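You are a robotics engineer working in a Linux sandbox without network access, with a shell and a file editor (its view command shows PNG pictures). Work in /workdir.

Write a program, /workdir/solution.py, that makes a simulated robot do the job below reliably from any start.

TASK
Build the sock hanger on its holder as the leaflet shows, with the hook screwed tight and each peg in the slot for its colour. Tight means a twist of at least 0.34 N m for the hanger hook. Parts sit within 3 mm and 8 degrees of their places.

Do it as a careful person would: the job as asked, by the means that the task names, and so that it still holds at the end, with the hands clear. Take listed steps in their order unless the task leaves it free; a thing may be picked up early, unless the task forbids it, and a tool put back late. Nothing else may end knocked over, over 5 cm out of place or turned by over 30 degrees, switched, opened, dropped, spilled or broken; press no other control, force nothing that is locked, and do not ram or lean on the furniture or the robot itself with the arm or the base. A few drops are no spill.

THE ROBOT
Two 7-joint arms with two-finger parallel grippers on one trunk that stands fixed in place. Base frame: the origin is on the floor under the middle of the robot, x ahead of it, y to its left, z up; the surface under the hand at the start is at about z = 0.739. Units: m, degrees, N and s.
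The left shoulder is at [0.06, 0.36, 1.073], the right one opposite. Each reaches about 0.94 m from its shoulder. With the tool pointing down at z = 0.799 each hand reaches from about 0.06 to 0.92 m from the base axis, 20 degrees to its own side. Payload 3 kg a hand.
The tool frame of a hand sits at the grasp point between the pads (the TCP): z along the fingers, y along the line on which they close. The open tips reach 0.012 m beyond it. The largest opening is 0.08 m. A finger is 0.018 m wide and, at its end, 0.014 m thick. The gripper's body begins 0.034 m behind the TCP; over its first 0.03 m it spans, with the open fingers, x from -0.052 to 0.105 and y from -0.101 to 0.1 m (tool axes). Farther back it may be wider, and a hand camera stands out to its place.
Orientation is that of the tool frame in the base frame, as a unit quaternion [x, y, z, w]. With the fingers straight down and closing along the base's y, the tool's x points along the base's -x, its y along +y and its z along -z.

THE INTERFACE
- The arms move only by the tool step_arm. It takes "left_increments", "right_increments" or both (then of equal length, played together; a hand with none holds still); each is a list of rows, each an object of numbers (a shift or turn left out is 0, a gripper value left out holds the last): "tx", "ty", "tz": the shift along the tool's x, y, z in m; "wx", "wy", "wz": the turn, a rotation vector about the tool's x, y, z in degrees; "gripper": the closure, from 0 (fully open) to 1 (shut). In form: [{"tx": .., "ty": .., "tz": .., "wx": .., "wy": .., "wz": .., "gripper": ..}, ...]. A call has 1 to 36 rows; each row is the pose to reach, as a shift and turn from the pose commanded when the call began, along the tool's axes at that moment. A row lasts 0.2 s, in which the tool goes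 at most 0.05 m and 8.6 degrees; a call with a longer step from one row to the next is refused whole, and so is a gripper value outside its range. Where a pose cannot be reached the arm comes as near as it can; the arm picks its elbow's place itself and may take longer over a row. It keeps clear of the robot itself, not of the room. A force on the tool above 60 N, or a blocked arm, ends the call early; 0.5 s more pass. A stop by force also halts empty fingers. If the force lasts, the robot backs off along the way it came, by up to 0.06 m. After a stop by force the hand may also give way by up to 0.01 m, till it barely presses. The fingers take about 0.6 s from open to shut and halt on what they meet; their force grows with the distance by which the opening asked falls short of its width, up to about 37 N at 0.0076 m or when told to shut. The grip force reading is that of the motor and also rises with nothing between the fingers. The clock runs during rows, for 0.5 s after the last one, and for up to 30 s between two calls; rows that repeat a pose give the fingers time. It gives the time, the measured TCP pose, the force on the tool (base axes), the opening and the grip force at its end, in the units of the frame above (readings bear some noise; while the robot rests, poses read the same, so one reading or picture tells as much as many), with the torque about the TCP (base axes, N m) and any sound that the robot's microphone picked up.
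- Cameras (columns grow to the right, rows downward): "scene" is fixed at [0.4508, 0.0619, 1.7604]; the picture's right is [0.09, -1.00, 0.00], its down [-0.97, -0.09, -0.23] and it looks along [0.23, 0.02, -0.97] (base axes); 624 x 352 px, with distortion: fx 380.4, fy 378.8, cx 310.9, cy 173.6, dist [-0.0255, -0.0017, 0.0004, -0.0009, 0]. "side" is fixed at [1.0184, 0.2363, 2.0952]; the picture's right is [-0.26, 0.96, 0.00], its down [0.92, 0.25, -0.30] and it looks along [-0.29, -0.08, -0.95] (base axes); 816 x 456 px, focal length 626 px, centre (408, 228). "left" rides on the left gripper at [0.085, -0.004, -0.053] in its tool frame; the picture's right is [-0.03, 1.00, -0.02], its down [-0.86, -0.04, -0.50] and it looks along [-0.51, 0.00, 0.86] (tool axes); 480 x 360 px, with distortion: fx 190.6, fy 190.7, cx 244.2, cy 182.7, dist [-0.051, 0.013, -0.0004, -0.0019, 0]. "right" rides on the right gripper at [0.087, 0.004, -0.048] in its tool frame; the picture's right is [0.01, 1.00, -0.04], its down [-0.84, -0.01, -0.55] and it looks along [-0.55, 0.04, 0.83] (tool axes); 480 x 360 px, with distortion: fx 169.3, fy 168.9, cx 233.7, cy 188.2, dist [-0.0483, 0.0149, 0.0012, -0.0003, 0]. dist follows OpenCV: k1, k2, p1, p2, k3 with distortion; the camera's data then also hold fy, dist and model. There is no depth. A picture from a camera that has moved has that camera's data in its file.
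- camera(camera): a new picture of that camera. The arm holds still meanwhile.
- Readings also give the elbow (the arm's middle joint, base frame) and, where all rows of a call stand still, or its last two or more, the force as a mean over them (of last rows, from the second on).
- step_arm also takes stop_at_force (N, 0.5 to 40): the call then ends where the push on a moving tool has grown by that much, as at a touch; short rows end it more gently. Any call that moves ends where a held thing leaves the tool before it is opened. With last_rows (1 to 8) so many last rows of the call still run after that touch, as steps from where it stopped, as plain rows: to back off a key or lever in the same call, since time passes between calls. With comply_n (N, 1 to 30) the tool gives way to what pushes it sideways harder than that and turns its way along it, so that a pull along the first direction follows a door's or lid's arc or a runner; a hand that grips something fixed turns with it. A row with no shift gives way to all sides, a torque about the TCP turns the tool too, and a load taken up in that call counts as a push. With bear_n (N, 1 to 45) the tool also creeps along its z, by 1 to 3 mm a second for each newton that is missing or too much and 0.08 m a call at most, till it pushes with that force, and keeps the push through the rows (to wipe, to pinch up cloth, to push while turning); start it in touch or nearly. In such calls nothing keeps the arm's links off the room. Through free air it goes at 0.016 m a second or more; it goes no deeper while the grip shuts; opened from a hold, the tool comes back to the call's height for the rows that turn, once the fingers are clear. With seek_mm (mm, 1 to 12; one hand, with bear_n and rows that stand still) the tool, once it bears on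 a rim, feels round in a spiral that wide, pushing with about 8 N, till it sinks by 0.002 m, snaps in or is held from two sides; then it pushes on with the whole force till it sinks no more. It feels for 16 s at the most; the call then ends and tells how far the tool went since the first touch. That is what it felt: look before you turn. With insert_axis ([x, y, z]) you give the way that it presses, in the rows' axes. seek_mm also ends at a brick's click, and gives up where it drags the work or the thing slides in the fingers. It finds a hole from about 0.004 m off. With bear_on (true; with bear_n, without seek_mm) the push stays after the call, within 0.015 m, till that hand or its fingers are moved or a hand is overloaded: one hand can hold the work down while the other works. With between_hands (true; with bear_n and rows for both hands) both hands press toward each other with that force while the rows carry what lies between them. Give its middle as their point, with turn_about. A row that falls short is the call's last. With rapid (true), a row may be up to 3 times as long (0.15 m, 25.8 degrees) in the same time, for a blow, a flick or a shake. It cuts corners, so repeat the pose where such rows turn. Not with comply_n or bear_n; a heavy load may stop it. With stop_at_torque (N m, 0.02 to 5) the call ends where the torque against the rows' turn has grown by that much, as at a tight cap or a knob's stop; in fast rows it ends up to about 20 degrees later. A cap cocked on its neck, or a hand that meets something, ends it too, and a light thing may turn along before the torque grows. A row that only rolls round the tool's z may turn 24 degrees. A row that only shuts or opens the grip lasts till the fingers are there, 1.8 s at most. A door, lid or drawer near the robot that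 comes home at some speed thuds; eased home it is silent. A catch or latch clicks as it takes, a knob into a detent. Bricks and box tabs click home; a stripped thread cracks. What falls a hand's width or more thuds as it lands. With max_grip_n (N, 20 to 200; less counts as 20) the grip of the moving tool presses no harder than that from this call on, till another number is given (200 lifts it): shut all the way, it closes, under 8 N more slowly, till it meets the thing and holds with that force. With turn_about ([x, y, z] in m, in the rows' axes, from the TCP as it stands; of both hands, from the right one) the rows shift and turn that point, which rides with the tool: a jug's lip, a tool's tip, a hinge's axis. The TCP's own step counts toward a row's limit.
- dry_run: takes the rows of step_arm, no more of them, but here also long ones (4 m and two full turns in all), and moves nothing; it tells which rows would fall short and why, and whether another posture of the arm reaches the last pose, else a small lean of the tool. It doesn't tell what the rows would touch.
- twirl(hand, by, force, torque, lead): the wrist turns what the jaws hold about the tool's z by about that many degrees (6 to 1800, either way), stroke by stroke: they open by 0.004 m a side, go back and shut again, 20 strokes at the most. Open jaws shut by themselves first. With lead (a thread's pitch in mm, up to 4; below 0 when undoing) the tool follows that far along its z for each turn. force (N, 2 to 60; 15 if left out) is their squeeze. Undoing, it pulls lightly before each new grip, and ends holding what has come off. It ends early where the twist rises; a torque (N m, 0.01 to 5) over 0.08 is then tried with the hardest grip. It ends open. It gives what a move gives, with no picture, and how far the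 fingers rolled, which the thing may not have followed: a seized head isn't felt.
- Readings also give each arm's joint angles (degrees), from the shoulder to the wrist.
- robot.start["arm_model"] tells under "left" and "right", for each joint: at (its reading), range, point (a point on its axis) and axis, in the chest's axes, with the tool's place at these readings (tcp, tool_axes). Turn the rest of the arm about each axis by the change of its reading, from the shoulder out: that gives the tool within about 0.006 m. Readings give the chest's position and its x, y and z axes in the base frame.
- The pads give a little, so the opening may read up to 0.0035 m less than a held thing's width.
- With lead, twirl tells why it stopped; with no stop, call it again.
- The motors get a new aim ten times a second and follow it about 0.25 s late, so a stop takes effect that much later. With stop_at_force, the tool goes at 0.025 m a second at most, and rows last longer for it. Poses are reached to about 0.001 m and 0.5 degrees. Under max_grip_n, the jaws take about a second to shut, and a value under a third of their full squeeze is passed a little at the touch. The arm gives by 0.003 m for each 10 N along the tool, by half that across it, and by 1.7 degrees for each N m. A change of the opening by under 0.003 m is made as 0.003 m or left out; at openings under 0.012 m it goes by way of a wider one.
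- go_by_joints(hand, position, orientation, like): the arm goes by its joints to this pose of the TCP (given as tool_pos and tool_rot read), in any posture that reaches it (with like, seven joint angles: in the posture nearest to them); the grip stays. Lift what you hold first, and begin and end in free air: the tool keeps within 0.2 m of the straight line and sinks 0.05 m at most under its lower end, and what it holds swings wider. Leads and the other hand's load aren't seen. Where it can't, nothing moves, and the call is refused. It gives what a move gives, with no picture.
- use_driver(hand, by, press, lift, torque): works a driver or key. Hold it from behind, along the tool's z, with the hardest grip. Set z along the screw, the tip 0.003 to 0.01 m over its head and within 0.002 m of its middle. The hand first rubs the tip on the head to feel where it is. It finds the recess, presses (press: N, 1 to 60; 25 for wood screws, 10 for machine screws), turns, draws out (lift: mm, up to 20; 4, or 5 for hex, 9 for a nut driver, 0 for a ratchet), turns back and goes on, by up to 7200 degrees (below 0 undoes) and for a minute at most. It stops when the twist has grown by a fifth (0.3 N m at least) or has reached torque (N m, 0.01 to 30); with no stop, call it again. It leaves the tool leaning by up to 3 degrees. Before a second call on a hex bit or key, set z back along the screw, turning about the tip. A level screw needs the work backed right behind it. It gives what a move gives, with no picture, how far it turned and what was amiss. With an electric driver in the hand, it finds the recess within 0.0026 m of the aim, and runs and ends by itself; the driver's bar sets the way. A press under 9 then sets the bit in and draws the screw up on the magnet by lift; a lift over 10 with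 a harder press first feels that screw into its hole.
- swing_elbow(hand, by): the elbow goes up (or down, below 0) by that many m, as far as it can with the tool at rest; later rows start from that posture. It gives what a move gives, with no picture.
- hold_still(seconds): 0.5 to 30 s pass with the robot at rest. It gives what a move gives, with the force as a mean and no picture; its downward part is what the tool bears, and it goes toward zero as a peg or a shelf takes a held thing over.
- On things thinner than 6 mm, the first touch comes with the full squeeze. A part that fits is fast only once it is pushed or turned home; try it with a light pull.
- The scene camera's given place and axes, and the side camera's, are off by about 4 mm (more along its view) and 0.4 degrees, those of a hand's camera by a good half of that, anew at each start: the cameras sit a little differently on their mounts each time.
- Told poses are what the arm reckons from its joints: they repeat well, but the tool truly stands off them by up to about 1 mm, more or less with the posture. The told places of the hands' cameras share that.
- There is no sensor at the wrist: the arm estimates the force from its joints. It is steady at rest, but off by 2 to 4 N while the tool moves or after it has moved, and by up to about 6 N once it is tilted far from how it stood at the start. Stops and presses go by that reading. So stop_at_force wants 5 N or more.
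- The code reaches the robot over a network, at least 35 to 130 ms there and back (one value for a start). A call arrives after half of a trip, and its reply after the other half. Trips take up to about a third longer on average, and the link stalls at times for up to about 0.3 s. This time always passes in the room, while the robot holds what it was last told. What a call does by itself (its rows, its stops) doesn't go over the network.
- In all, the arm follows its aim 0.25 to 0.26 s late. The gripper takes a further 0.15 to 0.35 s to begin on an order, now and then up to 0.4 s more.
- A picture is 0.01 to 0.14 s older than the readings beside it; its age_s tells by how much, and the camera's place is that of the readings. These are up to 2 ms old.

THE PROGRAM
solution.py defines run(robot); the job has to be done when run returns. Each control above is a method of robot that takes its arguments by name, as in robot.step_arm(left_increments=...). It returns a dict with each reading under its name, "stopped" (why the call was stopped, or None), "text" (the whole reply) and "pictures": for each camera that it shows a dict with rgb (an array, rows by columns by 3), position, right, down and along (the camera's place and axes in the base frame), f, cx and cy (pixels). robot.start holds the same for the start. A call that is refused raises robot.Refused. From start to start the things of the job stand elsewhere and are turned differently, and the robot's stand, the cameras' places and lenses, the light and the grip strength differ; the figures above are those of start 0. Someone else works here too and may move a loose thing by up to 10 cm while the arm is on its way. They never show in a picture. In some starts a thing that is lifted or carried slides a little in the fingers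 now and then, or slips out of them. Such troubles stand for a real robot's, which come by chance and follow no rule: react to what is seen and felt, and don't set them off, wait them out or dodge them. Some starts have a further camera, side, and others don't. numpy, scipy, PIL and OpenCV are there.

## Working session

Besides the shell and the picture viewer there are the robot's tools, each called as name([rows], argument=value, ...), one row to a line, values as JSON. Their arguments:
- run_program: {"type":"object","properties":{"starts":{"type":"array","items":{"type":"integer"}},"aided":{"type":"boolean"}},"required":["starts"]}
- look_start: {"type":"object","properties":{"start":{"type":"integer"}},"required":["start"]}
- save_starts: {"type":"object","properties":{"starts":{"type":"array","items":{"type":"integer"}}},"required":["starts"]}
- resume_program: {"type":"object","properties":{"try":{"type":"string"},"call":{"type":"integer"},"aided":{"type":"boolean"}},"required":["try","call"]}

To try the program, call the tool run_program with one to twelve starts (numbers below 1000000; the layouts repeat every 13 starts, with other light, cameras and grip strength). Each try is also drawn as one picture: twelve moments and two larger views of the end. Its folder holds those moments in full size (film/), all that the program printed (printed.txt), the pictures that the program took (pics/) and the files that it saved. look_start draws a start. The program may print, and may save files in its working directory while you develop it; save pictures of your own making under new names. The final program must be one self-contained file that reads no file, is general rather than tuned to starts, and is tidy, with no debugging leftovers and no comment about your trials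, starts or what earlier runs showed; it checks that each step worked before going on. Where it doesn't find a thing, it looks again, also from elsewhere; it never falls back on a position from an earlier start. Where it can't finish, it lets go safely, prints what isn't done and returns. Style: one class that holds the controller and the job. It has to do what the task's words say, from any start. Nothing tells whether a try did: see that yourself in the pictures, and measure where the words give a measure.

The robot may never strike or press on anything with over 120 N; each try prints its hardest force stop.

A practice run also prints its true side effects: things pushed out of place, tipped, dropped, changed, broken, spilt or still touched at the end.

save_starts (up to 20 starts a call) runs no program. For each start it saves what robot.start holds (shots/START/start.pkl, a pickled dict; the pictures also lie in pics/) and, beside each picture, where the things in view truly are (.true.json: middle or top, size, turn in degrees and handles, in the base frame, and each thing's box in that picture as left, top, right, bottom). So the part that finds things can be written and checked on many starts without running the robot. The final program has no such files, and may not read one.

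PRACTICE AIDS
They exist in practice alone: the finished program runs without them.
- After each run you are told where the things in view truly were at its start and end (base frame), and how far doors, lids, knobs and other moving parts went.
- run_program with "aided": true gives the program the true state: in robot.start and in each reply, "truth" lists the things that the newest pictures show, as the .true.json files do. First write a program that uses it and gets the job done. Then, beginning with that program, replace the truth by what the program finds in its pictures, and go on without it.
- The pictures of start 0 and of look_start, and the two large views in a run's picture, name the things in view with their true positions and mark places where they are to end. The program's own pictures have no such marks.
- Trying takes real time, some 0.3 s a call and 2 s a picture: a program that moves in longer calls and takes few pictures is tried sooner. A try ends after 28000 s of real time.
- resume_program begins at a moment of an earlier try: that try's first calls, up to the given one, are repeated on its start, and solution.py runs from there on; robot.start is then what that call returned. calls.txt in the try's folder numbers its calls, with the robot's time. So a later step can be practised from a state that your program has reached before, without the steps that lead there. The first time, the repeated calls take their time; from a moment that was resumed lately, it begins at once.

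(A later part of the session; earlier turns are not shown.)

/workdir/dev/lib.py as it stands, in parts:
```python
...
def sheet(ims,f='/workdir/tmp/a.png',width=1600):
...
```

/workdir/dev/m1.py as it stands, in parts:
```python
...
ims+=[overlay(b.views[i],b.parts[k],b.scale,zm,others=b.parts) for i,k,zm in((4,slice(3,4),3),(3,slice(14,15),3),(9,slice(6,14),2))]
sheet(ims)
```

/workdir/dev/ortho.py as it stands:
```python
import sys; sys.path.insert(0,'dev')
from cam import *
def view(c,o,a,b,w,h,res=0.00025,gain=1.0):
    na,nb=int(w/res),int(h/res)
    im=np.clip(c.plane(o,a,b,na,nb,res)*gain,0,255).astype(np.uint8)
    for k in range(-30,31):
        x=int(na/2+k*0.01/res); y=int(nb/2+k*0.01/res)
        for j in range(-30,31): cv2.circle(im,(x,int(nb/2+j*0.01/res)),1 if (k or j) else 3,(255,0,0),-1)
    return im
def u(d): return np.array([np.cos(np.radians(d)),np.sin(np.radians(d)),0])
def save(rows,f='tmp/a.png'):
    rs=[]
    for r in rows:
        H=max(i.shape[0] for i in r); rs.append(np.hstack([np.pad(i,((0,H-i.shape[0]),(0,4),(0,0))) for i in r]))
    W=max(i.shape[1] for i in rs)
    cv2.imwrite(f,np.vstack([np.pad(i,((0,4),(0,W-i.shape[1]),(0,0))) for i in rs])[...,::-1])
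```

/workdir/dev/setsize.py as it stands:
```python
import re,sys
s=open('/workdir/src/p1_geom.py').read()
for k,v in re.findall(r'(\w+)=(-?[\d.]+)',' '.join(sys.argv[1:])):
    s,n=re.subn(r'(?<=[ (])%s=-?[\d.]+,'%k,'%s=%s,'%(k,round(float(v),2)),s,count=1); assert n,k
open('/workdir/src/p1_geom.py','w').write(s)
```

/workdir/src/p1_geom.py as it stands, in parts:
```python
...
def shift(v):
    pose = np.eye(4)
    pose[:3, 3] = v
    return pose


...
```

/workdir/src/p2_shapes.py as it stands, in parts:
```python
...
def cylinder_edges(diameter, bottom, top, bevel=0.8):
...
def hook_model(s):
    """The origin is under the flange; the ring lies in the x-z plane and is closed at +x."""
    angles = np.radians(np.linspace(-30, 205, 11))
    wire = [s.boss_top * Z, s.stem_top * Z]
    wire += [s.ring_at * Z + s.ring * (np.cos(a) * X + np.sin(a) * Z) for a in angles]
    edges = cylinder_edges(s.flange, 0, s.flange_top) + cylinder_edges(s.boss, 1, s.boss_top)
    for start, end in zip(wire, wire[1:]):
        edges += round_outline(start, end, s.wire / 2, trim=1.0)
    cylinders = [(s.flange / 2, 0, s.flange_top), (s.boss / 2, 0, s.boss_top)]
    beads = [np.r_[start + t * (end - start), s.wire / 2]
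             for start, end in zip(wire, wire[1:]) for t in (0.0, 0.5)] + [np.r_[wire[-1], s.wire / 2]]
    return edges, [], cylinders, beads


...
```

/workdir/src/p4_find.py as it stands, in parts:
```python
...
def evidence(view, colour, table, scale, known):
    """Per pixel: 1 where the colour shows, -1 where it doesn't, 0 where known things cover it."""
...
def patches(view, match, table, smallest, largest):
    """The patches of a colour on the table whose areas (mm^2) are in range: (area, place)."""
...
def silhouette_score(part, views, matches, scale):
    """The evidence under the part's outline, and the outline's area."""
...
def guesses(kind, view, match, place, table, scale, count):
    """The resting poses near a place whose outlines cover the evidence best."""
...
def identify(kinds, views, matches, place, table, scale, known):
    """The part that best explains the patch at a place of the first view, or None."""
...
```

```bash
cd /workdir && cat src/p3_vision.py src/p4_find.py
```

```text
# ---------------------------------------------------------------------------- pictures

def make_view(picture, hand=None, tool=None, opening=0.0, mount=None, balance=1.0):
    """A picture with its camera; mount holds the correction that all views of a camera share."""
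    u, _, vt = np.linalg.svd(np.array([picture["right"], picture["down"], picture["along"]]).T)
    told = shift(picture["position"])
    told[:3, :3] = u @ vt
    rgb = np.asarray(picture["rgb"])
    return Record(rgb=rgb, told=told, hand=hand, tool=tool, opening=opening, balance=balance,
                  mount=np.eye(4) if mount is None else mount,
                  focal=np.array([picture["f"], picture.get("fy", picture["f"])]),
                  centre=np.array([picture["cx"], picture["cy"]]) - PIXEL_OFFSET,
                  distortion=np.array(picture.get("dist", np.zeros(5)), float))


def camera_of(view):
    return view.told @ view.mount


def project(view, points):
    """Pixels of points, and whether they fall within the picture."""
    local = apply(inverse(camera_of(view)), points)
    depth = np.maximum(local[..., 2], 1e-4)
    x, y = (local[..., 0] / depth).clip(-9, 9), (local[..., 1] / depth).clip(-9, 9)
    k1, k2, p1, p2, k3 = view.distortion
    r2 = np.minimum(x * x + y * y, 5.0)
    gain = 1 + r2 * (k1 + r2 * (k2 + r2 * k3))
    pixels = np.stack([x * gain + 2 * p1 * x * y + p2 * (r2 + 2 * x * x),
                       y * gain + 2 * p2 * x * y + p1 * (r2 + 2 * y * y)], -1) * view.focal + view.centre
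    limit = np.array(view.rgb.shape[1::-1]) - 4
    return pixels, (r2 < 4.0) & (pixels > 3).all(-1) & (pixels < limit).all(-1)


def rays_of(view, pixels):
    normal = (np.reshape(pixels, (-1, 1, 2)) - view.centre) / view.focal
    normal = cv2.undistortPoints(normal, np.eye(3), view.distortion).reshape(-1, 2)
    return unit(np.c_[normal, np.ones(len(normal))] @ camera_of(view)[:3, :3].T)


def on_level(view, pixels, height):
    """Where the pixels' sight lines meet a level plane."""
    eye, rays = camera_of(view)[:3, 3], rays_of(view, pixels)
    return eye + rays * ((height - eye[2]) / np.minimum(rays[:, 2:], -1e-3))


def sample(image, pixels):
    pixels = np.asarray(pixels, np.float32)
    grid = pixels.reshape(-1, pixels.shape[-2], 2)
    values = cv2.remap(image, grid, None, cv2.INTER_LINEAR, borderMode=cv2.BORDER_REPLICATE)
    return values.reshape(pixels.shape[:-1] + image.shape[2:])


def in_sight(view, points, parts, scale):
    """Which points the picture shows, hidden neither by the fingers nor by the parts."""
    eye = camera_of(view)[:3, 3]
    seen = project(view, points)[1]
    if view.tool is not None:
        into = inverse(view.tool)
        body = [[(-0.03, -0.11, -0.1), (0.018, 0.11, -0.032)]]
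        boxes = np.vstack([grown(finger_boxes(view.opening), 2 * MM), body])
        seen &= ~hidden_by(boxes, (), apply(into, eye), apply(into, points))
    for part in parts:
        shape, into = model(part.kind), inverse(part.pose)
        origin, local = apply(into, eye) / scale, apply(into, points) / scale
        rays = local - origin
        nearest = (-rays @ origin / (rays ** 2).sum(1)).clip(0, 1)
        near = seen & (np.linalg.norm(origin + nearest[:, None] * rays, axis=1) < shape.reach)
        if near.any():
            seen[near] = ~hidden_by(grown(shape.boxes, -MM), shape.cylinders + MM * np.array([-1, 1, -1]),
                                    origin, local[near])
    return seen


def outline(part, view, scale, others=()):
    """The part's edges that a view should show: points, tangents and their sample numbers."""
    shape = model(part.kind)
    eye = apply(inverse(part.pose), camera_of(view)[:3, 3]) / scale
    toward = eye - shape.points
    span = np.linalg.norm(toward, axis=1)
    sideways = unit(np.cross(shape.tangents, toward))
    across = np.cross(sideways, shape.tangents)
    facing = np.c_[(shape.normals_a * across).sum(1), (shape.normals_b * across).sum(1)]
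    outward = shape.normals_a + shape.normals_b
    is_round, is_crease = ~outward.any(1), (facing > 0).all(1)
    sideways[(sideways * outward).sum(1) < 0] *= -1
    points = shape.points + shape.radii[:, None] * np.where(is_crease[:, None], unit(outward), sideways)
    face_pixels = (facing * shape.widths).min(1) * view.focal[0] / span
    keep = np.where(is_crease, (face_pixels > 3.0) & (shape.radii < 1.5 * MM), is_round | (facing > 0).any(1))
    keep &= np.abs((shape.tangents * toward).sum(1)) < 0.97 * span
    numbers = np.flatnonzero(keep)
    points = apply(part.pose, scale * points[numbers])
    seen = in_sight(view, points, [part] + [p for p in others if p is not part], scale)
    return points[seen], shape.tangents[numbers[seen]] @ part.pose[:3, :3].T, numbers[seen]


def find_edges(view, points, tangents, reach):
    """Searches across each model edge for the picture's edge.

    Gives the offsets in pixels, the edges' strengths and how a point's offset changes as it moves.
    """
    pixels = project(view, points)[0]
    slopes = np.stack([project(view, points + 1e-4 * axis)[0] - pixels for axis in (X, Y, Z)], -1) / 1e-4
    along = unit(np.einsum("nij,nj->ni", slopes, tangents))
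    across = along[:, ::-1] * (1, -1)
    steps = np.arange(-reach - 1.5, reach + 1.6, 0.5)
    line = pixels[:, None] + steps[:, None] * across[:, None]
    image, blur = view.rgb.astype(np.float32), max(1.0, reach / 3)
    profile = np.mean([sample(image, line + side * along[:, None]) for side in (-1.5, -0.5, 0.5, 1.5)], 0)
    change = np.linalg.norm(ndimage.gaussian_filter1d(profile, blur, axis=1, order=1, mode="nearest"), axis=-1)
    change = (change * 24 / np.sqrt(profile.mean((1, 2)) + 44)[:, None])[:, 2:-2]
    before, here, after = change[:, :-2], change[:, 1:-1], change[:, 2:]
    steps = steps[3:-3]
    merit = here * ((here >= before) & (here > after)) * np.exp(-(steps / reach) ** 2)
    best = np.arange(len(points)), merit.argmax(1)
    bend = np.minimum(before[best] - 2 * here[best] + after[best], -1e-6)
    offsets = steps[best[1]] + (0.25 * (before[best] - after[best]) / bend).clip(-0.5, 0.5)
    return offsets, here[best] * (merit[best] > 0), np.einsum("ni,nij->nj", across, slopes)


def edge_weights(offsets, strengths, tolerance):
    return ((strengths - 2) / 8).clip(0, 1) / (1 + (offsets / tolerance) ** 2) ** 2


def fit(body, views, scale, freedom, reaches=(4, 3, 2, 2), others=(), frame=None, calibrate=False):
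    """Moves parts, as one rigid body, so that their edges match the pictures.

    freedom holds the expected errors along (mm) and about (degrees) the axes of frame. With
    calibrate, the scale and the camera's mount are fitted too. Gives the share of the edges
    that were found in place, their number, and the scale.
    """
    frame = shift(middle_of(body[0], scale)) if frame is None else frame
    mounts = list({id(view.mount): view.mount for view in views}.values())
    sigmas = [MM * np.array(freedom[:3]), np.radians(freedom[3:]), [0.03]]
    sigmas += [[3 * MM] * 3 + [0.005] * 3] * len(mounts) + [[0.25 * MM] * 3 + [0.0005] * 3] * len(views)
    stiffness = 1 / np.maximum(np.concatenate(sigmas if calibrate else sigmas[:2]), 1e-7) ** 2
    total = np.zeros(len(stiffness))
    for number, mount in enumerate(mounts if calibrate else ()):
        total[7 + 6 * number:][:6] = np.r_[mount[:3, 3], np.radians(rotation_of(mount))]
    found = expected = 0
    for reach in reaches:
        normal, right, found, expected = np.diag(stiffness), -stiffness * total, 0, 0
        for (number, view), part in product(enumerate(views), body):
            points, tangents, _ = outline(part, view, scale, [*body, *others])
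            if len(points) < 4:
                continue
            offsets, strengths, slopes = find_edges(view, points, tangents, reach)
            rows = np.zeros((len(points), len(total)))
            rows[:, :6] = motion_slopes(frame, points, slopes)
            if calibrate:
                shared = 7 + 6 * [mount is view.mount for mount in mounts].index(True)
                own = 7 + 6 * (len(mounts) + number)
                rows[:, 6] = (slopes * (points - part.pose[:3, 3])).sum(1)
                rows[:, shared:shared + 6] = rows[:, own:own + 6] = -motion_slopes(camera_of(view), points, slopes)
                offsets = offsets - rows[:, own:own + 6] @ total[own:own + 6]
            weights = edge_weights(offsets, strengths, reach / 2.5) * 2
            normal += rows.T @ (rows * weights[:, None])
            right += rows.T @ (weights * offsets)
            found += np.sum((np.abs(offsets) < 0.9) & (strengths > 3))
            expected += len(points)
        step = np.linalg.solve(normal, right)
        total += step
        motion = frame @ small_motion(step[:6]) @ inverse(frame)
        frame = frame @ shift(step[:3])
        for part in body:
            part.pose = motion @ part.pose
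        if calibrate:
            scale *= 1 + step[6]
            for number, mount in enumerate(mounts):
                mount[:] = mount @ small_motion(step[7 + 6 * number:][:6])
    return Record(share=found / max(expected, 1), count=found, scale=scale)


def small_motion(step):
    return shift(step[:3]) @ turn(np.degrees(step[3:]))


def motion_slopes(frame, points, slopes):
    return np.c_[slopes @ frame[:3, :3], np.cross(points - frame[:3, 3], slopes) @ frame[:3, :3]]


# ---------------------------------------------------------------------- finding things

def white_balance(pictures):
    pixels = np.vstack([rgb[::2, ::2].reshape(-1, 3) for rgb in pictures]).astype(np.float32)
    pixels = pixels[pixels.max(1) < 250]
    white = np.median(pixels[pixels.min(1) >= np.percentile(pixels.min(1), 96)], axis=0)
    return white.mean() / white


def ramp(values, zero, one):
    return np.clip((values - zero) / (one - zero), 0, 1)


def colour_match(rgb, colour):
    """How well white-balanced pixels match a colour of the kit, from 0 to 1."""
    red, green, blue = np.moveaxis(np.log(rgb + 4), -1, 0)
    if colour == "teal":
        return ramp(green - red, 0.1, 0.35) * ramp(blue - green, 0.22, 0.12) * ramp(blue - green, -0.5, -0.3)
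    if colour == "blue":
        return ramp(blue - red, 0.1, 0.35) * ramp(blue - green, 0.08, 0.2)
    if colour == "red":
        return ramp(red - green, 0.55, 0.8)
    if colour == "yellow":
        return ramp(green - blue, 0.5, 0.75) * ramp(red - green, 0.36, 0.22)
    return ramp(rgb.min(-1) / (rgb.max(-1) + 1), 0.62, 0.8)


def colour_map(view, colour, table):
    rgb = cv2.GaussianBlur(np.float32(view.rgb * view.balance), (0, 0), 0.6)
    match = colour_match(rgb, colour)
    if colour == "white":
        pixels, shown = project(view, level_grid(table, 0.02)[8:-10])
        if shown.any():
            ground = np.median(sample(rgb, pixels)[shown].min(-1))
            match *= ramp(rgb.min(-1) / ground, 1.15, 1.6)
    return match.astype(np.float32)


def level_grid(height, cell):
    x, y = np.meshgrid(*(np.arange(low, high, cell) for low, high in AREA.T), indexing="ij")
    return np.stack([x, y, np.full_like(x, height)], -1)


def edge_field(views, height, cell):
    """Edge directions on a level plane, as doubled-angle vectors averaged over the views."""
    grid = level_grid(height, cell)
    total, count = np.zeros(grid.shape[:2] + (2,), np.float32), np.full(grid.shape[:2], 0.05, np.float32)
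    for view in views:
        pixels, shown = project(view, grid)
        flat = np.log(sample(view.rgb, pixels) + np.float32(20))
        dx, dy = (cv2.Sobel(flat, -1, *order) / 8 for order in ((0, 1), (1, 0)))
        field = np.stack([(dx * dx - dy * dy).sum(-1), 2 * (dx * dy).sum(-1)], -1)
        weight = shown * unit(camera_of(view)[:3, 3] - grid)[..., 2] ** 6
        total += field * (weight / ((dx * dx + dy * dy).sum(-1) + 0.04 ** 2))[..., None]
        count += weight
    return cv2.GaussianBlur(total / count[..., None], (0, 0), 1.2)


def search_upright(body, views, table, scale, count, cell=2 * MM):
    """The likeliest poses of parts that stand on the table, by their level edges: (score, pose)."""
    points, tangents = [], []
    for part in body:
        shape = model(part.kind)
        on_top = shape.normals_a[:, 2] + shape.normals_b[:, 2] > 0.9
        points.append(apply(part.pose, scale * (shape.points + shape.radii[:, None]
                                                * (shape.normals_a + shape.normals_b))[on_top]))
        tangents.append(shape.tangents[on_top])
    points, tangents = np.vstack(points), np.vstack(tangents)
    upper = points[:, 2] > (points[:, 2].min() + points[:, 2].max()) / 2
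    layers = [(layer, edge_field(views, table + points[layer, 2].mean(), cell)) for layer in (upper, ~upper)]
    half = int(np.linalg.norm(points[:, :2], axis=1).max() / cell) + 2
    yaws = np.arange(0, 360 / SYMMETRY[body[0].kind], 200 / half)
    scores = np.zeros((len(yaws),) + layers[0][1].shape[:2], np.float32)
    for (number, yaw), (layer, field) in product(enumerate(yaws), layers):
        cells = np.round(apply(turn(Z, yaw), points[layer])[:, :2] / cell).astype(int) + half
        doubled = 2 * (np.arctan2(tangents[layer, 1], tangents[layer, 0]) + np.radians(yaw + 90))
        for channel, values in enumerate((np.cos(doubled), np.sin(doubled))):
            kernel = np.zeros((2 * half + 1,) * 2, np.float32)
            np.add.at(kernel, tuple(cells.T), values / len(points))
            scores[number] += cv2.filter2D(field[..., channel], -1, kernel, borderType=cv2.BORDER_CONSTANT)
    best, found = scores.max(0), []
    for _ in range(count):
        i, j = np.unravel_index(best.argmax(), best.shape)
        place = np.r_[AREA[0] + cell * np.array([i, j]), table]
        found.append((best[i, j], shift(place) @ turn(Z, yaws[scores[:, i, j].argmax()])))
        best[max(i - 12, 0):i + 13, max(j - 12, 0):j + 13] = -1
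    return found


def silhouette(kind, pose, view, scale):
    """The part's filled outline in a picture, cropped, with the crop's first pixel."""
    shape = model(kind)
    pixels = project(view, apply(pose, scale * shape.corners))[0].clip(-200, 1000)
    corner = np.floor(pixels.min(0)).astype(int)
    mask = np.zeros(np.ceil(pixels.max(0) - corner).astype(int)[::-1] + 1, np.uint8)
    for piece in np.split(np.int32(16 * (pixels - corner)), shape.piece_ends):
        cv2.fillConvexPoly(mask, cv2.convexHull(piece), 1, shift=4)
    return mask, corner


def crop(image, corner, size):
    """A window of an image, zero where it lies outside."""
    return cv2.warpAffine(image, np.float32([[1, 0, -corner[0]], [0, 1, -corner[1]]]),
                          (int(size[0]), int(size[1])), flags=cv2.INTER_NEAREST)


def evidence(view, colour, table, scale, known):
    """Per pixel: 1 where the colour shows, -1 where it doesn't, 0 where known things cover it."""
    match = 2 * colour_map(view, colour, table) - 1
    for part in known:
        if project(view, apply(part.pose, scale * model(part.kind).corners))[1].any():
            mask, corner = silhouette(part.kind, part.pose, view, scale)
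            covered = cv2.dilate(crop(mask, -corner, match.shape[::-1]), np.ones((3, 3))) > 0
            may_show = part.kind in ("holder", "rack") or part.colour not in (colour, None)
            match[covered] = match[covered].clip(-0.1, 1 if may_show else 0)
    for box in grown(finger_boxes(view.opening), 3 * MM) if view.tool is not None else ():
        pixels = project(view, apply(view.tool, list(product(*box.T))))[0]
        cv2.fillConvexPoly(match, cv2.convexHull(np.int32(pixels)), 0)
    return match


def patches(view, match, table, smallest, largest):
    """The patches of a colour on the table whose areas (mm^2) are in range: (area, place)."""
    _, _, stats, centres = cv2.connectedComponentsWithStats(np.uint8(match > 0.2))
    places = on_level(view, centres, table + 0.015)
    local = apply(inverse(camera_of(view)), places)
    areas = stats[:, 4] * (local[:, 2] / MM / view.focal[0]) ** 2 * unit(local)[:, 2]
    inside = (places[:, :2] > AREA[0]).all(1) & (places[:, :2] < AREA[1]).all(1)
    return [(area, place) for area, place, ok in zip(areas[1:], places[1:], inside[1:])
            if ok and smallest < area < largest]


def silhouette_score(part, views, matches, scale):
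    """The evidence under the part's outline, and the outline's area."""
    score = area = 0
    for view, match in zip(views, matches):
        mask, corner = silhouette(part.kind, part.pose, view, scale)
        under = crop(match, corner, mask.shape[::-1]) * mask
        score, area = score + under.sum(), area + np.abs(under).sum()
    return score, max(area, 1)


def guesses(kind, view, match, place, table, scale, count):
    """The resting poses near a place whose outlines cover the evidence best."""
    margin = int(0.05 * view.focal[0] / np.linalg.norm(camera_of(view)[:3, 3] - place))
    found = []
    for rest, yaw in product(rests(kind), range(0, 360, 6 if kind == "arm" else 12)):
        part = Record(kind=kind, pose=shift([*place[:2], table]) @ turn(Z, yaw) @ scaled(rest, scale))
        mask, corner = silhouette(kind, part.pose, view, scale)
        window = crop(match, corner - margin, np.array(mask.shape[::-1]) + 2 * margin)
        _, score, _, at = cv2.minMaxLoc(cv2.matchTemplate(window, np.float32(mask), cv2.TM_CCORR))
        middle = middle_of(part, scale)
        moved = on_level(view, project(view, middle)[0] + at - margin, middle[2])[0]
        found.append((score, shift(moved - middle) @ part.pose))
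    chosen = []
    for _, pose in sorted(found, key=lambda entry: -entry[0]):
        if len(chosen) < count and all(gap(twin, other)[1] > 40 for other in chosen for twin in twins(kind, pose)):
            chosen.append(pose)
    return chosen


def twins(kind, pose):
    """The poses in which a part looks the same."""
    return [pose @ turn(Z, 360 * n / SYMMETRY[kind]) for n in range(SYMMETRY[kind])]


def identify(kinds, views, matches, place, table, scale, known):
    """The part that best explains the patch at a place of the first view, or None."""
    best = None
    for kind in kinds:
        for pose in guesses(kind, views[0], matches[0], place, table, scale, 8):
            part = Record(kind=kind, pose=pose)
            lean = 8 if kind in ("hook", "peg") else 0.5
            fit([part], views, scale, (10, 10, 0.3, lean, lean, 10), (5, 4, 3), known)
            result = fit([part], views, scale, (3, 3, 1, 2 + lean, 2 + lean, 5), (3, 2, 2), known)
            score, area = silhouette_score(part, views, matches, scale)
            part.share, part.cover = result.share, score / area
            part.merit = max(score, 0) * result.share ** 2
            if result.count > 30 and (best is None or part.merit > best.merit):
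                best = part
    return best if best is not None and best.share > 0.55 and best.cover > 0.3 else None


def find_loose(kinds, colour, views, table, scale, known):
    """Looks for loose parts of one colour, at most one for each entry of kinds."""
    kinds, found, tried = list(kinds), [], []
    while kinds:
        matches = [evidence(view, colour, table, scale, known + found) for view in views]
        seeds = [(np.linalg.norm(camera_of(view)[:3, 3] - place) * (1 + 300 / area), number, place)
                 for number, view in enumerate(views)
                 for area, place in patches(view, matches[number], table, 120 if "peg" in kinds else 450, 14000)]
        part = None
        for _, first, place in sorted(seeds, key=lambda seed: seed[0]):
            if sum(np.linalg.norm(place - other) < 0.03 for other in tried) > 1 or len(tried) > 20:
                continue
            chosen = [n for n, view in enumerate(views) if n != first and in_sight(view, place[None], known, scale)[0]]
            chosen = [first] + sorted(chosen, key=lambda n: np.linalg.norm(camera_of(views[n])[:3, 3] - place))[:2]
            there = [crop(matches[n], project(views[n], place)[0] - 12, (25, 25)).max() > 0.5 for n in chosen]
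            if np.mean(there) > 0.6:
                part = identify(sorted(set(kinds)), [views[n] for n in chosen], [matches[n] for n in chosen],
                                place, table, scale, known + found)
                if part is not None:
                    break
                tried.append(place)
        if part is None:
            break
        part.colour = colour
        found.append(part)
        kinds.remove(part.kind)
    return found


def find_holder(views):
    """The holder and the kit's scale, or None."""
    starts = [start for lift in (-0.008, 0, 0.008) for start in search_upright(
        [Record(kind="holder", pose=np.eye(4))], views, TABLE_HEIGHT + lift, 1.0, 2)]
    results = []
    for _, pose in sorted(starts, key=lambda start: -start[0])[:3]:
        holder = Record(kind="holder", pose=pose, colour=None)
        mounts = {hand: np.eye(4) for hand in HANDS}
        copies = [Record(**{**vars(view), "mount": mounts[view.hand]}) for view in views]
        result = fit([holder], copies, 1.0, (10, 10, 10, 0, 0, 5), (5, 4, 4, 3, 3, 2, 2), calibrate=True)
        results.append(Record(holder=holder, mounts=mounts, **vars(result)))
    best = max(results, key=lambda result: result.share)
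    return best if best.share > 0.5 else None


def rack_places(rack_pose, scale):
    return [rack_pose @ shift(scale * MM * np.array([i * SIZE.rack_pitch, j * SIZE.rack_row, SIZE.rack_top]))
            for i, j in product((-1, 0, 1), (-0.5, 0.5))]


def find_racks(views, table, scale):
    """The two racks, each as a list of the rack and its six pegs."""
    def loaded(pose):
        return [Record(kind="rack", pose=pose, colour=None)] + [
            Record(kind="peg", pose=place, colour=None) for place in rack_places(pose, scale)]

    candidates, racks = [], []
    for _, pose in search_upright(loaded(np.eye(4)), views, table, scale, 6):
        body = loaded(pose)
        nearest = sorted(views, key=lambda view: np.linalg.norm(camera_of(view)[:3, 3] - pose[:3, 3]))[:3]
        candidates.append((fit(body, nearest, scale, (5, 5, 0.5, 0, 0, 4)).share, body))
    for share, body in sorted(candidates, key=lambda candidate: -candidate[0]):
        if share > 0.55 and all(gap(body[0].pose, other[0].pose)[0] > 0.09 for other in racks):
            body[0].share = share
            racks.append(body)
    return racks[:2]


def colour_at(views, point, parts, scale):
    """The white-balanced colour of a point in the nearest view that shows it, or None."""
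    patch = point + 2 * MM * np.array([X, Y, -X, -Y, 0 * X])
    for view in sorted(views, key=lambda view: np.linalg.norm(camera_of(view)[:3, 3] - point)):
        if in_sight(view, patch, parts, scale).all():
            return np.median(sample(view.rgb, project(view, patch)[0]), axis=0) * view.balance
    return None


def share_out_colours(samples):
    """Names the colours of samples that hold equally many of each peg colour."""
    logs = np.log(np.array(samples) + 4.0)
    tints = logs - logs.mean(1, keepdims=True)
    names = list(PEG_TINTS) * (len(samples) // len(PEG_TINTS))
    wanted = np.array([PEG_TINTS[name] for name in names])
    costs = np.linalg.norm((tints - tints.mean(0))[:, None] - (wanted - wanted.mean(0)), axis=-1) ** 2
    return [names[n] for n in linear_sum_assignment(costs)[1]]
```

```bash
cd /workdir && cat dev/lib.py dev/m2.py dev/bundle.py dev/base.py dev/e3.py dev/t1.py
```

```text
import glob,pickle,sys,os,json,time
sys.path.insert(0,'/workdir/dev')
for _f in sorted(glob.glob('/workdir/src/p*.py')): exec(compile(open(_f).read(),_f,'exec'))
np.set_printoptions(precision=4,suppress=True,linewidth=170)
def lview(f,mounts,opening=0.08):
    d=pickle.load(open(f,'rb')); r=d['r']
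    st=pickle.load(open('/workdir/shots/%s/start.pkl'%f.split('_start')[1].split('/')[0],'rb'))
    v=make_view(d)
    for h in HANDS:
        if st['pictures'][h]['f']==d['f']:
            T=shift(st[h+'_tool_pos']); T[:3,:3]=Rotation.from_quat(st[h+'_tool_rot']).as_matrix()
            v=make_view(d,h,v.told@inverse(make_view(st['pictures'][h]).told)@T,opening,mounts.setdefault(h,np.eye(4)))
    v.r=r; v.name=f; return v
def overlay(v,parts,scale,zoom=3,crop=True,others=None,size=None):
    im=cv2.resize(v.rgb,None,fx=zoom,fy=zoom,interpolation=cv2.INTER_CUBIC); allp=[]
    for p in parts:
        P,T,_=outline(p,v,scale,parts if others is None else others)
        if len(P)==0: continue
        o,s,_=find_edges(v,P,T,3); px=(project(v,P)[0]+0.5)*zoom-0.5; allp.append(px)
        for q,a,b in zip(px,o,s): cv2.circle(im,tuple(np.round(q).astype(int)),1,(0,255,0) if abs(a)<0.7 and b>3 else (255,0,0),-1)
    if crop and allp:
        px=np.vstack(allp); lo=np.maximum(px.min(0)-12*zoom,0).astype(int); hi=(px.max(0)+12*zoom).astype(int)
        im=im[lo[1]:hi[1],lo[0]:hi[0]]
    if size and max(im.shape[:2])>size: k=size/max(im.shape[:2]); im=cv2.resize(im,None,fx=k,fy=k,interpolation=cv2.INTER_AREA)
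    return im[::-1,::-1].copy() if v.hand else im
def sheet(ims,f='/workdir/tmp/a.png',width=1600):
    rows=[[]]
    for i in ims:
        if rows[-1] and sum(j.shape[1]+3 for j in rows[-1])+i.shape[1]>width: rows.append([])
        rows[-1].append(i)
    rs=[]
    for r in rows:
        H=max(i.shape[0] for i in r); rs.append(np.hstack([np.pad(i,((0,H-i.shape[0]),(0,3),(0,0))) for i in r]))
    W=max(i.shape[1] for i in rs)
    cv2.imwrite(f,np.vstack([np.pad(i,((0,3),(0,W-i.shape[1]),(0,0))) for i in rs])[...,::-1])
def label(im,t):
    im=np.ascontiguousarray(im); cv2.putText(im,str(t),(3,13),0,0.42,(0,0,0),3); cv2.putText(im,str(t),(3,13),0,0.42,(255,255,0),1); return im
from bundle import *
from ortho import view as oview, Cam
S=[]
for run,rng,z,s,mt,mr,pl in (('006_start18',(0,1,2,3,4,7),0.746,0.969,[1.93,-3.55,3.82],[0.076,0.206,-0.174],[0.85,0.19,0.76]),('003_start0',(9,10,11,12),0.7378,0.985,[0.2,1.49,2.25],[-0.26,0.15,-0.2],[0.72,0.51,0.76])):
    m={'left':shift(np.array(mt)*MM)@turn(mr)}
    V=[lview(glob.glob(f'runs/{run}/p{i:03d}*.pkl')[0],m) for i in rng]
    g=white_balance([v.rgb for v in V])
    for v in V: v.balance=g
    p=identify(['hook'],V[:3],[evidence(v,'teal',z,s,[]) for v in V[:3]],np.array(pl),z,s,[]); p.sig=FREE; print(p.share,p.cover)
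    S.append(Record(views=V,parts=[p],scale=s,mounts=m))
import bundle as bb
bundle(S,'flange flange_top boss boss_top wire ring ring_at stem_top'.split(),[4,3,3,3,2,2,2,2],jitter=0.0003)
for sc in S: print('axis',sc.parts[0].pose[:3,2],'x',sc.parts[0].pose[:3,0])
ims=[overlay(sc.views[i],sc.parts,sc.scale,3) for sc,i in((S[0],1),(S[0],2),(S[0],3),(S[1],1),(S[1],2))]
m={'left':shift(np.array([0.2,1.49,2.25])*MM)@turn([-0.26,0.15,-0.2])}
v=lview('runs/003_start0/p000_leaf.pkl',m)
f=lambda x,y:np.array([479.5-x/2,359.5-y/2])
bl,br=on_level(v,[f(191,575),f(720,520)],0.740); print(bl,br,np.linalg.norm(bl-br))
u=unit(bl-br); back=np.cross(u,Z); eye=camera_of(v)[:3,3]
for c,px in((bl,f(135,170)),(br,f(711,138))):
    d=rays_of(v,px)[0]; P=eye+d*((c-eye)@u)/(d@u); print('top',(P-c)@back,(P-c)[2],np.degrees(np.arctan2((P-c)@back,(P-c)[2])),np.linalg.norm(P-c))
lean=np.radians(float(sys.argv[1])); up=np.sin(lean)*back+np.cos(lean)*Z
a,b=np.meshgrid(np.arange(-250,250,0.5)*MM,np.arange(300,-10,-0.5)*MM)
im=sample(v.rgb,project(v,(bl+br)/2-a[...,None]*u+b[...,None]*up)[0]); im=np.uint8((im*1.4).clip(0,255))
im[::100,::4]=(255,0,0); im[::4,::100]=(255,0,0)
sheet(ims+[im])
"""dev: joint fit of dims, part poses and camera mounts"""
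import lib
from lib import *
def bundle(scenes,dims,reaches,jitter=0.0003):
    # scene: Record(views, parts, scale, mounts); part.sig(6), part.views (optional idx)
    for reach in reaches:
        idx={}; n=len(dims); pri=[3.0]*n; off=[getattr(SIZE,d)-D0[d] for d in dims]
        def alloc(key,sig,o=None):
            nonlocal n
            idx[key]=n; n+=len(sig); pri.extend(sig); off.extend([0]*len(sig) if o is None else o)
        for sc in scenes:
            alloc(id(sc),[getattr(sc,'ssig',1e-6)])
            for p in sc.parts: alloc(id(p),p.sig)
            for m in sc.mounts.values(): alloc(id(m),[0.003]*3+[0.005]*3,np.r_[m[:3,3],np.radians(rotation_of(m))])
            for v in sc.views: alloc(id(v),[jitter]*3+[jitter*2]*3)
        kinds={p.kind for sc in scenes for p in sc.parts}
        model.cache_clear(); base={k:model(k) for k in kinds}; der={k:[] for k in kinds}
        for d in dims:
            setattr(SIZE,d,getattr(SIZE,d)+1e-5); model.cache_clear()
            for k in kinds:
                m=model(k)
                der[k].append(np.c_[m.points-base[k].points,m.radii-base[k].radii]/1e-5 if len(m.points)==len(base[k].points) else np.zeros((len(base[k].points),4)))
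            setattr(SIZE,d,getattr(SIZE,d)-1e-5)
        model.cache_clear()
        pri=np.array(pri); H=np.diag(1/pri**2); g=-np.array(off)/pri**2; res=[]
        for sc in scenes:
            for vi,v in enumerate(sc.views):
                C=camera_of(v); here=[p for p in sc.parts if vi in getattr(p,'views',range(999))]
                for p in here:
                    P,T,num=outline(p,v,sc.scale,here)
                    ok=np.linalg.norm(P-C[:3,3],axis=1)<getattr(sc,'far',0.33); P,T,num=P[ok],T[ok],num[ok]
                    if len(P)<10: continue
                    o,s,G=find_edges(v,P,T,reach); w=edge_weights(o,s,reach/2.5)/0.6**2
                    J=np.zeros((len(P),n)); rel=P-p.pose[:3,3]
                    if dims:
                        dd=np.array(der[p.kind])[:,num]; side=unit(np.cross(T,C[:3,3]-P))
                        J[:,:len(dims)]=(np.einsum('dni,ni->nd',dd[...,:3],G@p.pose[:3,:3])+dd[...,3].T*(G*side).sum(1)[:,None])*sc.scale
                    J[:,idx[id(sc)]]=(G*rel).sum(1)
                    i=idx[id(p)]; J[:,i:i+6]=np.c_[G,np.cross(rel,G)]
                    Jc=-np.c_[G@C[:3,:3],np.cross(P-C[:3,3],G)@C[:3,:3]]
                    for i in (idx[id(v.mount)],idx[id(v)]): J[:,i:i+6]=Jc
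                    H+=J.T@(J*w[:,None]); g+=J.T@(w*o); res.append(o[s>4])
        for sc in scenes:
            for v in sc.views:
                i=idx[id(v)]; g[i:i+6]-=getattr(v,'jit',np.zeros(6))/pri[i:i+6]**2
        x=np.linalg.solve(H,g); cov=np.sqrt(np.diag(np.linalg.inv(H)))
        for i,d in enumerate(dims): setattr(SIZE,d,getattr(SIZE,d)+x[i])
        model.cache_clear()
        for sc in scenes:
            sc.scale*=1+x[idx[id(sc)]]
            for p in sc.parts:
                d=x[idx[id(p)]:][:6]; t=p.pose[:3,3]+d[:3]; p.pose=turn(np.degrees(d[3:]))@p.pose; p.pose[:3,3]=t
            for m in sc.mounts.values(): d=x[idx[id(m)]:][:6]; m[:]=m@shift(d[:3])@turn(np.degrees(d[3:]))
            for v in sc.views: d=x[idx[id(v)]:][:6]; v.jit=getattr(v,'jit',0)+d; v.told=v.told@shift(d[:3])@turn(np.degrees(d[3:]))
    print('median abs',np.median(np.abs(np.concatenate(res))))
    print(', '.join(f'{d}={getattr(SIZE,d):.2f}'+(f'(+-{c:.1f})' if c>0.15 else '') for d,c in zip(dims,cov)))
    for sc in scenes:
        print('scale',sc.scale,{h:(m[:3,3]*1000,rotation_of(m)) for h,m in sc.mounts.items()},'jit',np.std([v.jit for v in sc.views],0)*1000)
        for p in sc.parts:
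            if p.kind!='peg': print('  ',p.kind,p.pose[:3,3],round(heading(p.pose[:3,0]),1),'x.z,y.z',np.degrees(np.arcsin(p.pose[2,:3].clip(-1,1))).round(1))
D0=dict(vars(SIZE))
FLAT=[0.01,0.01,1e-6,1e-6,1e-6,0.1]; FREE=[0.01]*3+[0.1]*3; FLATZ=[0.01,0.01,0.01,1e-6,1e-6,0.1]
def part(kind,p,yaw,sig=FLAT,**k): return Record(kind=kind,pose=shift(p)@turn(Z,yaw),sig=sig,**k)
import numpy as np, cv2, pickle
from scipy.spatial.transform import Rotation as Rot

def down(yaw=0.0, pitch=0.0, roll=0.0):
    """fingers down; yaw about the base z; pitch>0 points the fingers forward"""
    R0=np.array([[-1,0,0],[0,1,0],[0,0,-1.0]])
    return Rot.from_euler('z',yaw,degrees=True).as_matrix()@Rot.from_euler('y',-pitch,degrees=True).as_matrix()@Rot.from_euler('x',roll,degrees=True).as_matrix()@R0

class B:
    verbose=False
    def __init__(s,robot):
        s.robot=robot; s.r=robot.start; s.n=0
        s.cmd={h:s.pose(h) for h in('left','right')}
    def pose(s,h):
        return np.array(s.r[h+'_tool_pos']),Rot.from_quat(s.r[h+'_tool_rot']).as_matrix()
    def move(s,h,p=None,R=None,grip=None,step=0.04,ang=8,hold=0,**kw):
        p0,R0=s.cmd[h]
        p=p0 if p is None else np.array(p,float); R=R0 if R is None else R
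        t=R0.T@(p-p0); w=Rot.from_matrix(R0.T@R).as_rotvec(degrees=True)
        n=max(1,int(np.ceil(max(np.linalg.norm(t)/step,np.linalg.norm(w)/ang))))
        n=min(n,36-hold)
        rows=[]
        for i in list(range(1,n+1))+[n]*hold:
            row=dict(zip(('tx','ty','tz','wx','wy','wz'),map(float,np.r_[t,w]*i/n)))
            if grip is not None: row['gripper']=float(np.clip(1-grip/0.08,0,1))
            rows.append(row)
        s.r=s.robot.step_arm(**{h+'_increments':rows},**kw)
        pm,Rm=s.pose(h)
        e=pm-p; ea=Rot.from_matrix(Rm@R.T).as_rotvec(degrees=True)
        if s.verbose: print(h,'move',np.round(p,4),'err',np.round(e*1000,1),np.round(ea,2),'F',s.r[h+'_ft_force'],'w',s.r[h+'_grip_width'],s.r[h+'_gripper_force'],s.r['stopped'],s.r[h+'_joint angles'],s.r['time_s'],list(s.r['pictures']))
        s.cmd[h]=(pm,Rm) if s.r['stopped'] or np.linalg.norm(e)>0.005 or np.linalg.norm(ea)>2 else (p,R)
        return s.r
    def pic(s,cam,name=None):
        s.r=s.robot.camera(camera=cam)
        pic=s.r['pictures'][cam]
        d=dict(pic); d['r']={k:v for k,v in s.r.items() if k!='pictures'}
        pickle.dump(d,open(f'p{s.n:03d}_{name or cam}.pkl','wb')); s.n+=1
        return pic
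    def look(s,h,target,dist,yaw,pitch,name=None):
        R=down(yaw,pitch)
        cam=np.array([0.085,0,-0.05]); al=np.array([-0.52,0,0.855])
        p=np.array(target)-R@(cam+al*dist)
        s.move(h,p,R); return s.pic(h,name)
def run(robot):
    b=B(robot); b.verbose=True
    T=robot.start['truth']
    b.move('right',[0.45,-0.4,1.05])
    hub=[t for t in T if 'hub' in t['name']][0]
    c=np.array(hub['centre']); z0=hub['foot_top_z'][0]
    H=[0.745,0.0,0.80]
    hook=[0.845,0.19,0.77]
    for yaw,pitch in((0,0),(0,20),(-45,15),(40,15)):
        b.look('left',hook,0.17,yaw,pitch,'hook')
    b.move('left',[0.65,0.2,0.95],down())
    for yaw,pitch in((0,0),(-45,10),(-90,0),(45,0)):
        b.look('left',H,0.19,yaw,pitch,'holder')
    def show(name):
        b.move('left',[b.cmd['left'][0][0],b.cmd['left'][0][1],0.95]); b.pic('left',name)
        b.move('left',[0.55,0.05,1.05],down(0))
        R=down(90,60)
        for dz,pt in((0,60),(0,85)):
            b.look('right',[0.55,0.05,1.04],0.17,90,pt,name)
        b.move('left',None,down(90)); b.pic('right',name)
        b.look('right',[0.55,0.05,1.04],0.17,90,60,name)
        b.move('right',[0.5,-0.3,1.05],down(45,30))
    R=down(hub['yaw'])
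    b.move('left',[c[0],c[1],0.9],R)
    b.move('left',[c[0],c[1],0.85],R); b.pic('left','hub')
    b.move('left',[c[0],c[1],z0+0.030],R,stop_at_force=8); b.pic('left','hub')
    b.move('left',grip=0)
    print(b.r['text'])
    show('hubheld')
    b.move('left',[0.55,0.5,0.9],down()); b.move('left',[0.55,0.5,z0+0.03],stop_at_force=8); b.move('left',grip=0.08); b.move('left',[0.55,0.5,0.9])
    a=[t for t in T if 'arm' in t['name']][0]; c=np.array(a['centre']); R=down(a['yaw'])
    b.move('left',[c[0],c[1],0.84],R); b.pic('left','arm')
    b.move('left',[c[0],c[1],z0+0.02],R,stop_at_force=8); b.move('left',grip=0)
    show('armheld')
from lib import *
ims=[]
for d in sorted(glob.glob('runs/00[45]_start*'))[int(sys.argv[1])::2]:
    m={}; V=[lview(f,m) for f in sorted(glob.glob(d+'/p0*.pkl')) if 'scene' not in f]
    for h in HANDS:
        g=white_balance([v.rgb for v in V if v.hand==h])
        for v in V:
            if v.hand==h: v.balance=g
    t=time.time(); r=find_holder(V); t1=time.time()
    T={(x['name'],*x['centre']):x for v in V for x in v.r['truth']}.values()
    zt=[x for x in T if 'hub' in x['name']][0]['foot_top_z'][0]; L=[x for x in T if 'arm' in x['name']][0]['size'][0]
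    if r is None: print(d,'NO HOLDER'); continue
    for h in HANDS: m[h][:]=r.mounts[h]
    z=r.holder.pose[2,3]; s=r.scale
    R=find_racks(V,z,s); t2=time.time()
    known=[r.holder]+sum(R,[])
    F=find_loose(['hub','hook'],'teal',V,z,s,known); t3=time.time(); F+=find_loose(['arm']*4,'white',V,z,s,known+F); t4=time.time()
    def err(p):
        c=[x for x in T if p.kind in x['name']]
        if not c: return ''
        x=min(c,key=lambda x:np.linalg.norm(np.array(x['centre'][:2])-p.pose[:2,3]))
        return '%.1fmm %.0fd t%.0f'%(1000*np.linalg.norm(np.array(x['centre'][:2])-p.pose[:2,3]),wrapped(heading(p.pose[:3,0])-x['yaw'],360/SYMMETRY[p.kind]),angle_between(p.pose[:3,2],Z))
    print(d[9:],'holder %.2f'%r.share,r.holder.pose[:2,3],'%.0f dz %.1f ds %.3f'%(heading(r.holder.pose[:3,0]),1000*(z-zt),s-L/0.141),'racks',[('%.2f'%b[0].share,err(b[1])) for b in R],'t',np.diff([t,t1,t2,t3,t4]).round(1))
    print('     ',' | '.join('%s %.2f %.2f %s'%(p.kind,p.share,p.cover,err(p)) for p in F))
    pickle.dump((known,F,s,z,m),open(f'tmp/{d[9:]}.pkl','wb'))
```

```bash
cd /workdir && export OMP_NUM_THREADS=1 && python3 - <<'E'
s=open('dev/m2.py').read()
s=s.replace("""    p=identify(['hook'],V[:3],[evidence(v,'teal',z,s,[]) for v in V[:3]],np.array(pl),z,s,[]); p.sig=FREE; print(p.share,p.cover)
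""","""    E=[evidence(v,'teal',z,s,[]) for v in V[:2]]; best=[]
    print(patches(V[0],E[0],z,300,20000))
    for pose in guesses('hook',V[0],E[0],np.array(pl),z,s,8):
        p=Record(kind='hook',pose=pose); fit([p],V[:2],s,(10,10,0.5,8,8,10),(8,6,5,4)); r=fit([p],V[:2],s,(3,3,2,8,8,5),(4,3,3))
        a,b=silhouette_score(p,V[:2],E,s); best.append((a,a/b,r.share,p)); print(best[-1][:3])
    p=max(best,key=lambda b:b[0])[3]; p.sig=FREE
""")
open('dev/m2.py','w').write(s)
E
rm -f tmp/a.png; python3 dev/m2.py 30
```

```text
[(np.float64(1994.8348525106258), array([0.8631, 0.193 , 0.761 ]))]
(np.float32(5088.1143), np.float32(0.73934305), np.float64(0.48687350835322196))
(np.float32(4447.2236), np.float32(0.64406526), np.float64(0.4244604316546763))
(np.float32(3360.956), np.float32(0.57368594), np.float64(0.36428571428571427))
(np.float32(3229.042), np.float32(0.54101473), np.float64(0.40047961630695444))
(np.float32(2993.3564), np.float32(0.4408255), np.float64(0.36211031175059955))
(np.float32(2372.8064), np.float32(0.3557176), np.float64(0.3501199040767386))
(np.float32(1352.8999), np.float32(0.29763564), np.float64(0.30213903743315507))
(np.float32(1324.3232), np.float32(0.29270205), np.float64(0.3045822102425876))
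[(np.float64(2274.332406599124), array([0.7247, 0.5028, 0.7528]))]
(np.float32(4963.1016), np.float32(0.820017), np.float64(0.4753694581280788))
(np.float32(4539.68), np.float32(0.7571154), np.float64(0.458128078817734))
(np.float32(3466.3958), np.float32(0.6147874), np.float64(0.34146341463414637))
(np.float32(3073.873), np.float32(0.50862736), np.float64(0.3771712158808933))
(np.float32(3311.664), np.float32(0.61683756), np.float64(0.3470873786407767))
(np.float32(2536.5903), np.float32(0.4204418), np.float64(0.3506172839506173))
(np.float32(2638.9026), np.float32(0.4858354), np.float64(0.3063063063063063))
(np.float32(2561.789), np.float32(0.46615165), np.float64(0.30275229357798167))
median abs 0.4094780534505844
flange=51.26(+-0.2), flange_top=3.38, boss=28.68, boss_top=20.97(+-0.2), wire=7.15, ring=18.80, ring_at=53.44(+-0.2), stem_top=28.24(+-0.2)
scale 0.9690000007666252 {'left': (array([ 1.6917, -1.6682,  1.5324]), array([ 0.0935,  0.3196, -0.0982]))} jit [0.1523 0.1266 0.1303 0.1269 0.1242 0.0677]
   hook [0.8691 0.2119 0.7742] -122.3 x.z,y.z [86.1  0.2 -3.9]
scale 0.9849999997497254 {'left': (array([1.2731, 0.4473, 2.1025]), array([-0.234 ,  0.2778,  0.0304]))} jit [0.235  0.0446 0.0826 0.0287 0.1921 0.0927]
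   hook [0.7326 0.4888 0.7632] 146.0 x.z,y.z [86.   0.8 -3.9]
axis [-0.582  -0.8104 -0.0674] x [-0.0361 -0.057   0.9977]
axis [-0.69    0.7205 -0.0683] x [-0.0579  0.0391  0.9976]
[0.9567 0.381  0.74  ] [ 0.9876 -0.0225  0.74  ] 0.40464914527157625
top 0.14461395787236211 0.25044531029148687 30.003309796586596 0.2891989803898148
top 0.1442296558237286 0.25122494804766593 29.86037579589597 0.28968287512482277
```

View /workdir/tmp/a.png

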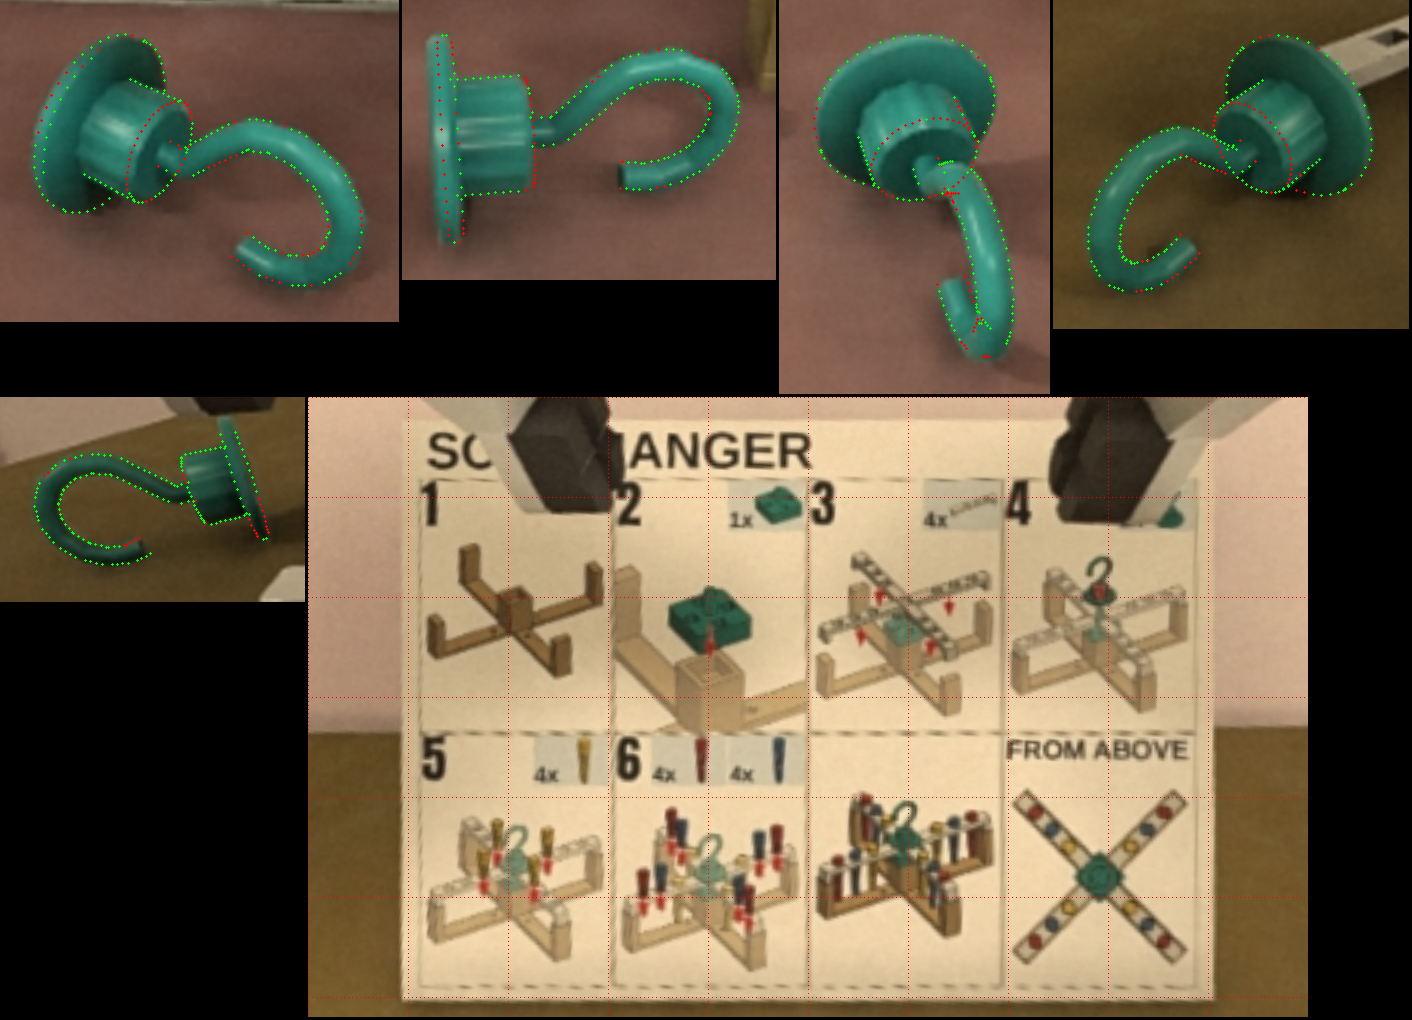

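```bash
cd /workdir && export OMP_NUM_THREADS=1 && python3 dev/setsize.py flange=51.3 flange_top=4.5 boss=28.68 boss_top=21.0 wire=7.15 ring=18.8 ring_at=53.44 stem_top=28.2 && python3 - <<'E'
s=open('src/p2_shapes.py').read()
s=s.replace("np.linspace(-30, 205, 11)","np.linspace(s.ring_from, 215, 11)")
s=s.replace("cylinder_edges(s.flange, 0, s.flange_top) + cylinder_edges(s.boss, 1, s.boss_top)","cylinder_edges(s.flange, 0, s.flange_top, 1.2) + cylinder_edges(s.boss, 1, s.boss_top, 1.2)")
open('src/p2_shapes.py','w').write(s)
s=open('src/p1_geom.py').read()
s=s.replace("stem_top=","ring_from=-30.0, stem_top=")
open('src/p1_geom.py','w').write(s)
s=open('dev/m2.py').read()
s=s.replace("ring_at stem_top'","ring_at stem_top ring_from'").replace("[4,3,3,3,2,2,2,2]","[4,3,3,3,3,2,2,2,2,2,2]")
s=s[:s.index("m={'left':shift(np.array([0.2")]+"sheet(ims)\n"
open('dev/m2.py','w').write(s)
E
rm -f tmp/a.png; python3 dev/m2.py 30 | tail -9
```

```text
(np.float32(2729.3835), np.float32(0.5132065), np.float64(0.25951557093425603))
median abs 0.25457319617271423
flange=50.78(+-0.2), flange_top=4.36, boss=28.90, boss_top=21.50, wire=7.21, ring=18.75, ring_at=54.53(+-0.2), stem_top=29.42(+-0.2), ring_from=-33.67(+-1.0)
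scale 0.9690000016836681 {'left': (array([ 1.0725, -2.3932,  3.1694]), array([-0.0323,  0.4215, -0.1647]))} jit [0.0945 0.1267 0.1221 0.1124 0.0829 0.0457]
   hook [0.8702 0.2123 0.7733] -123.3 x.z,y.z [86.4  0.2 -3.6]
scale 0.9849999984323373 {'left': (array([1.8363, 1.3577, 2.1522]), array([-0.3294,  0.2286,  0.0567]))} jit [0.2865 0.0461 0.122  0.0709 0.2235 0.0813]
   hook [0.7339 0.4887 0.7642] 144.3 x.z,y.z [86.5  0.6 -3.5]
axis [-0.5865 -0.8075 -0.0629] x [-0.0345 -0.0526  0.998 ]
axis [-0.6942  0.7172 -0.0609] x [-0.0503  0.0361  0.9981]
```

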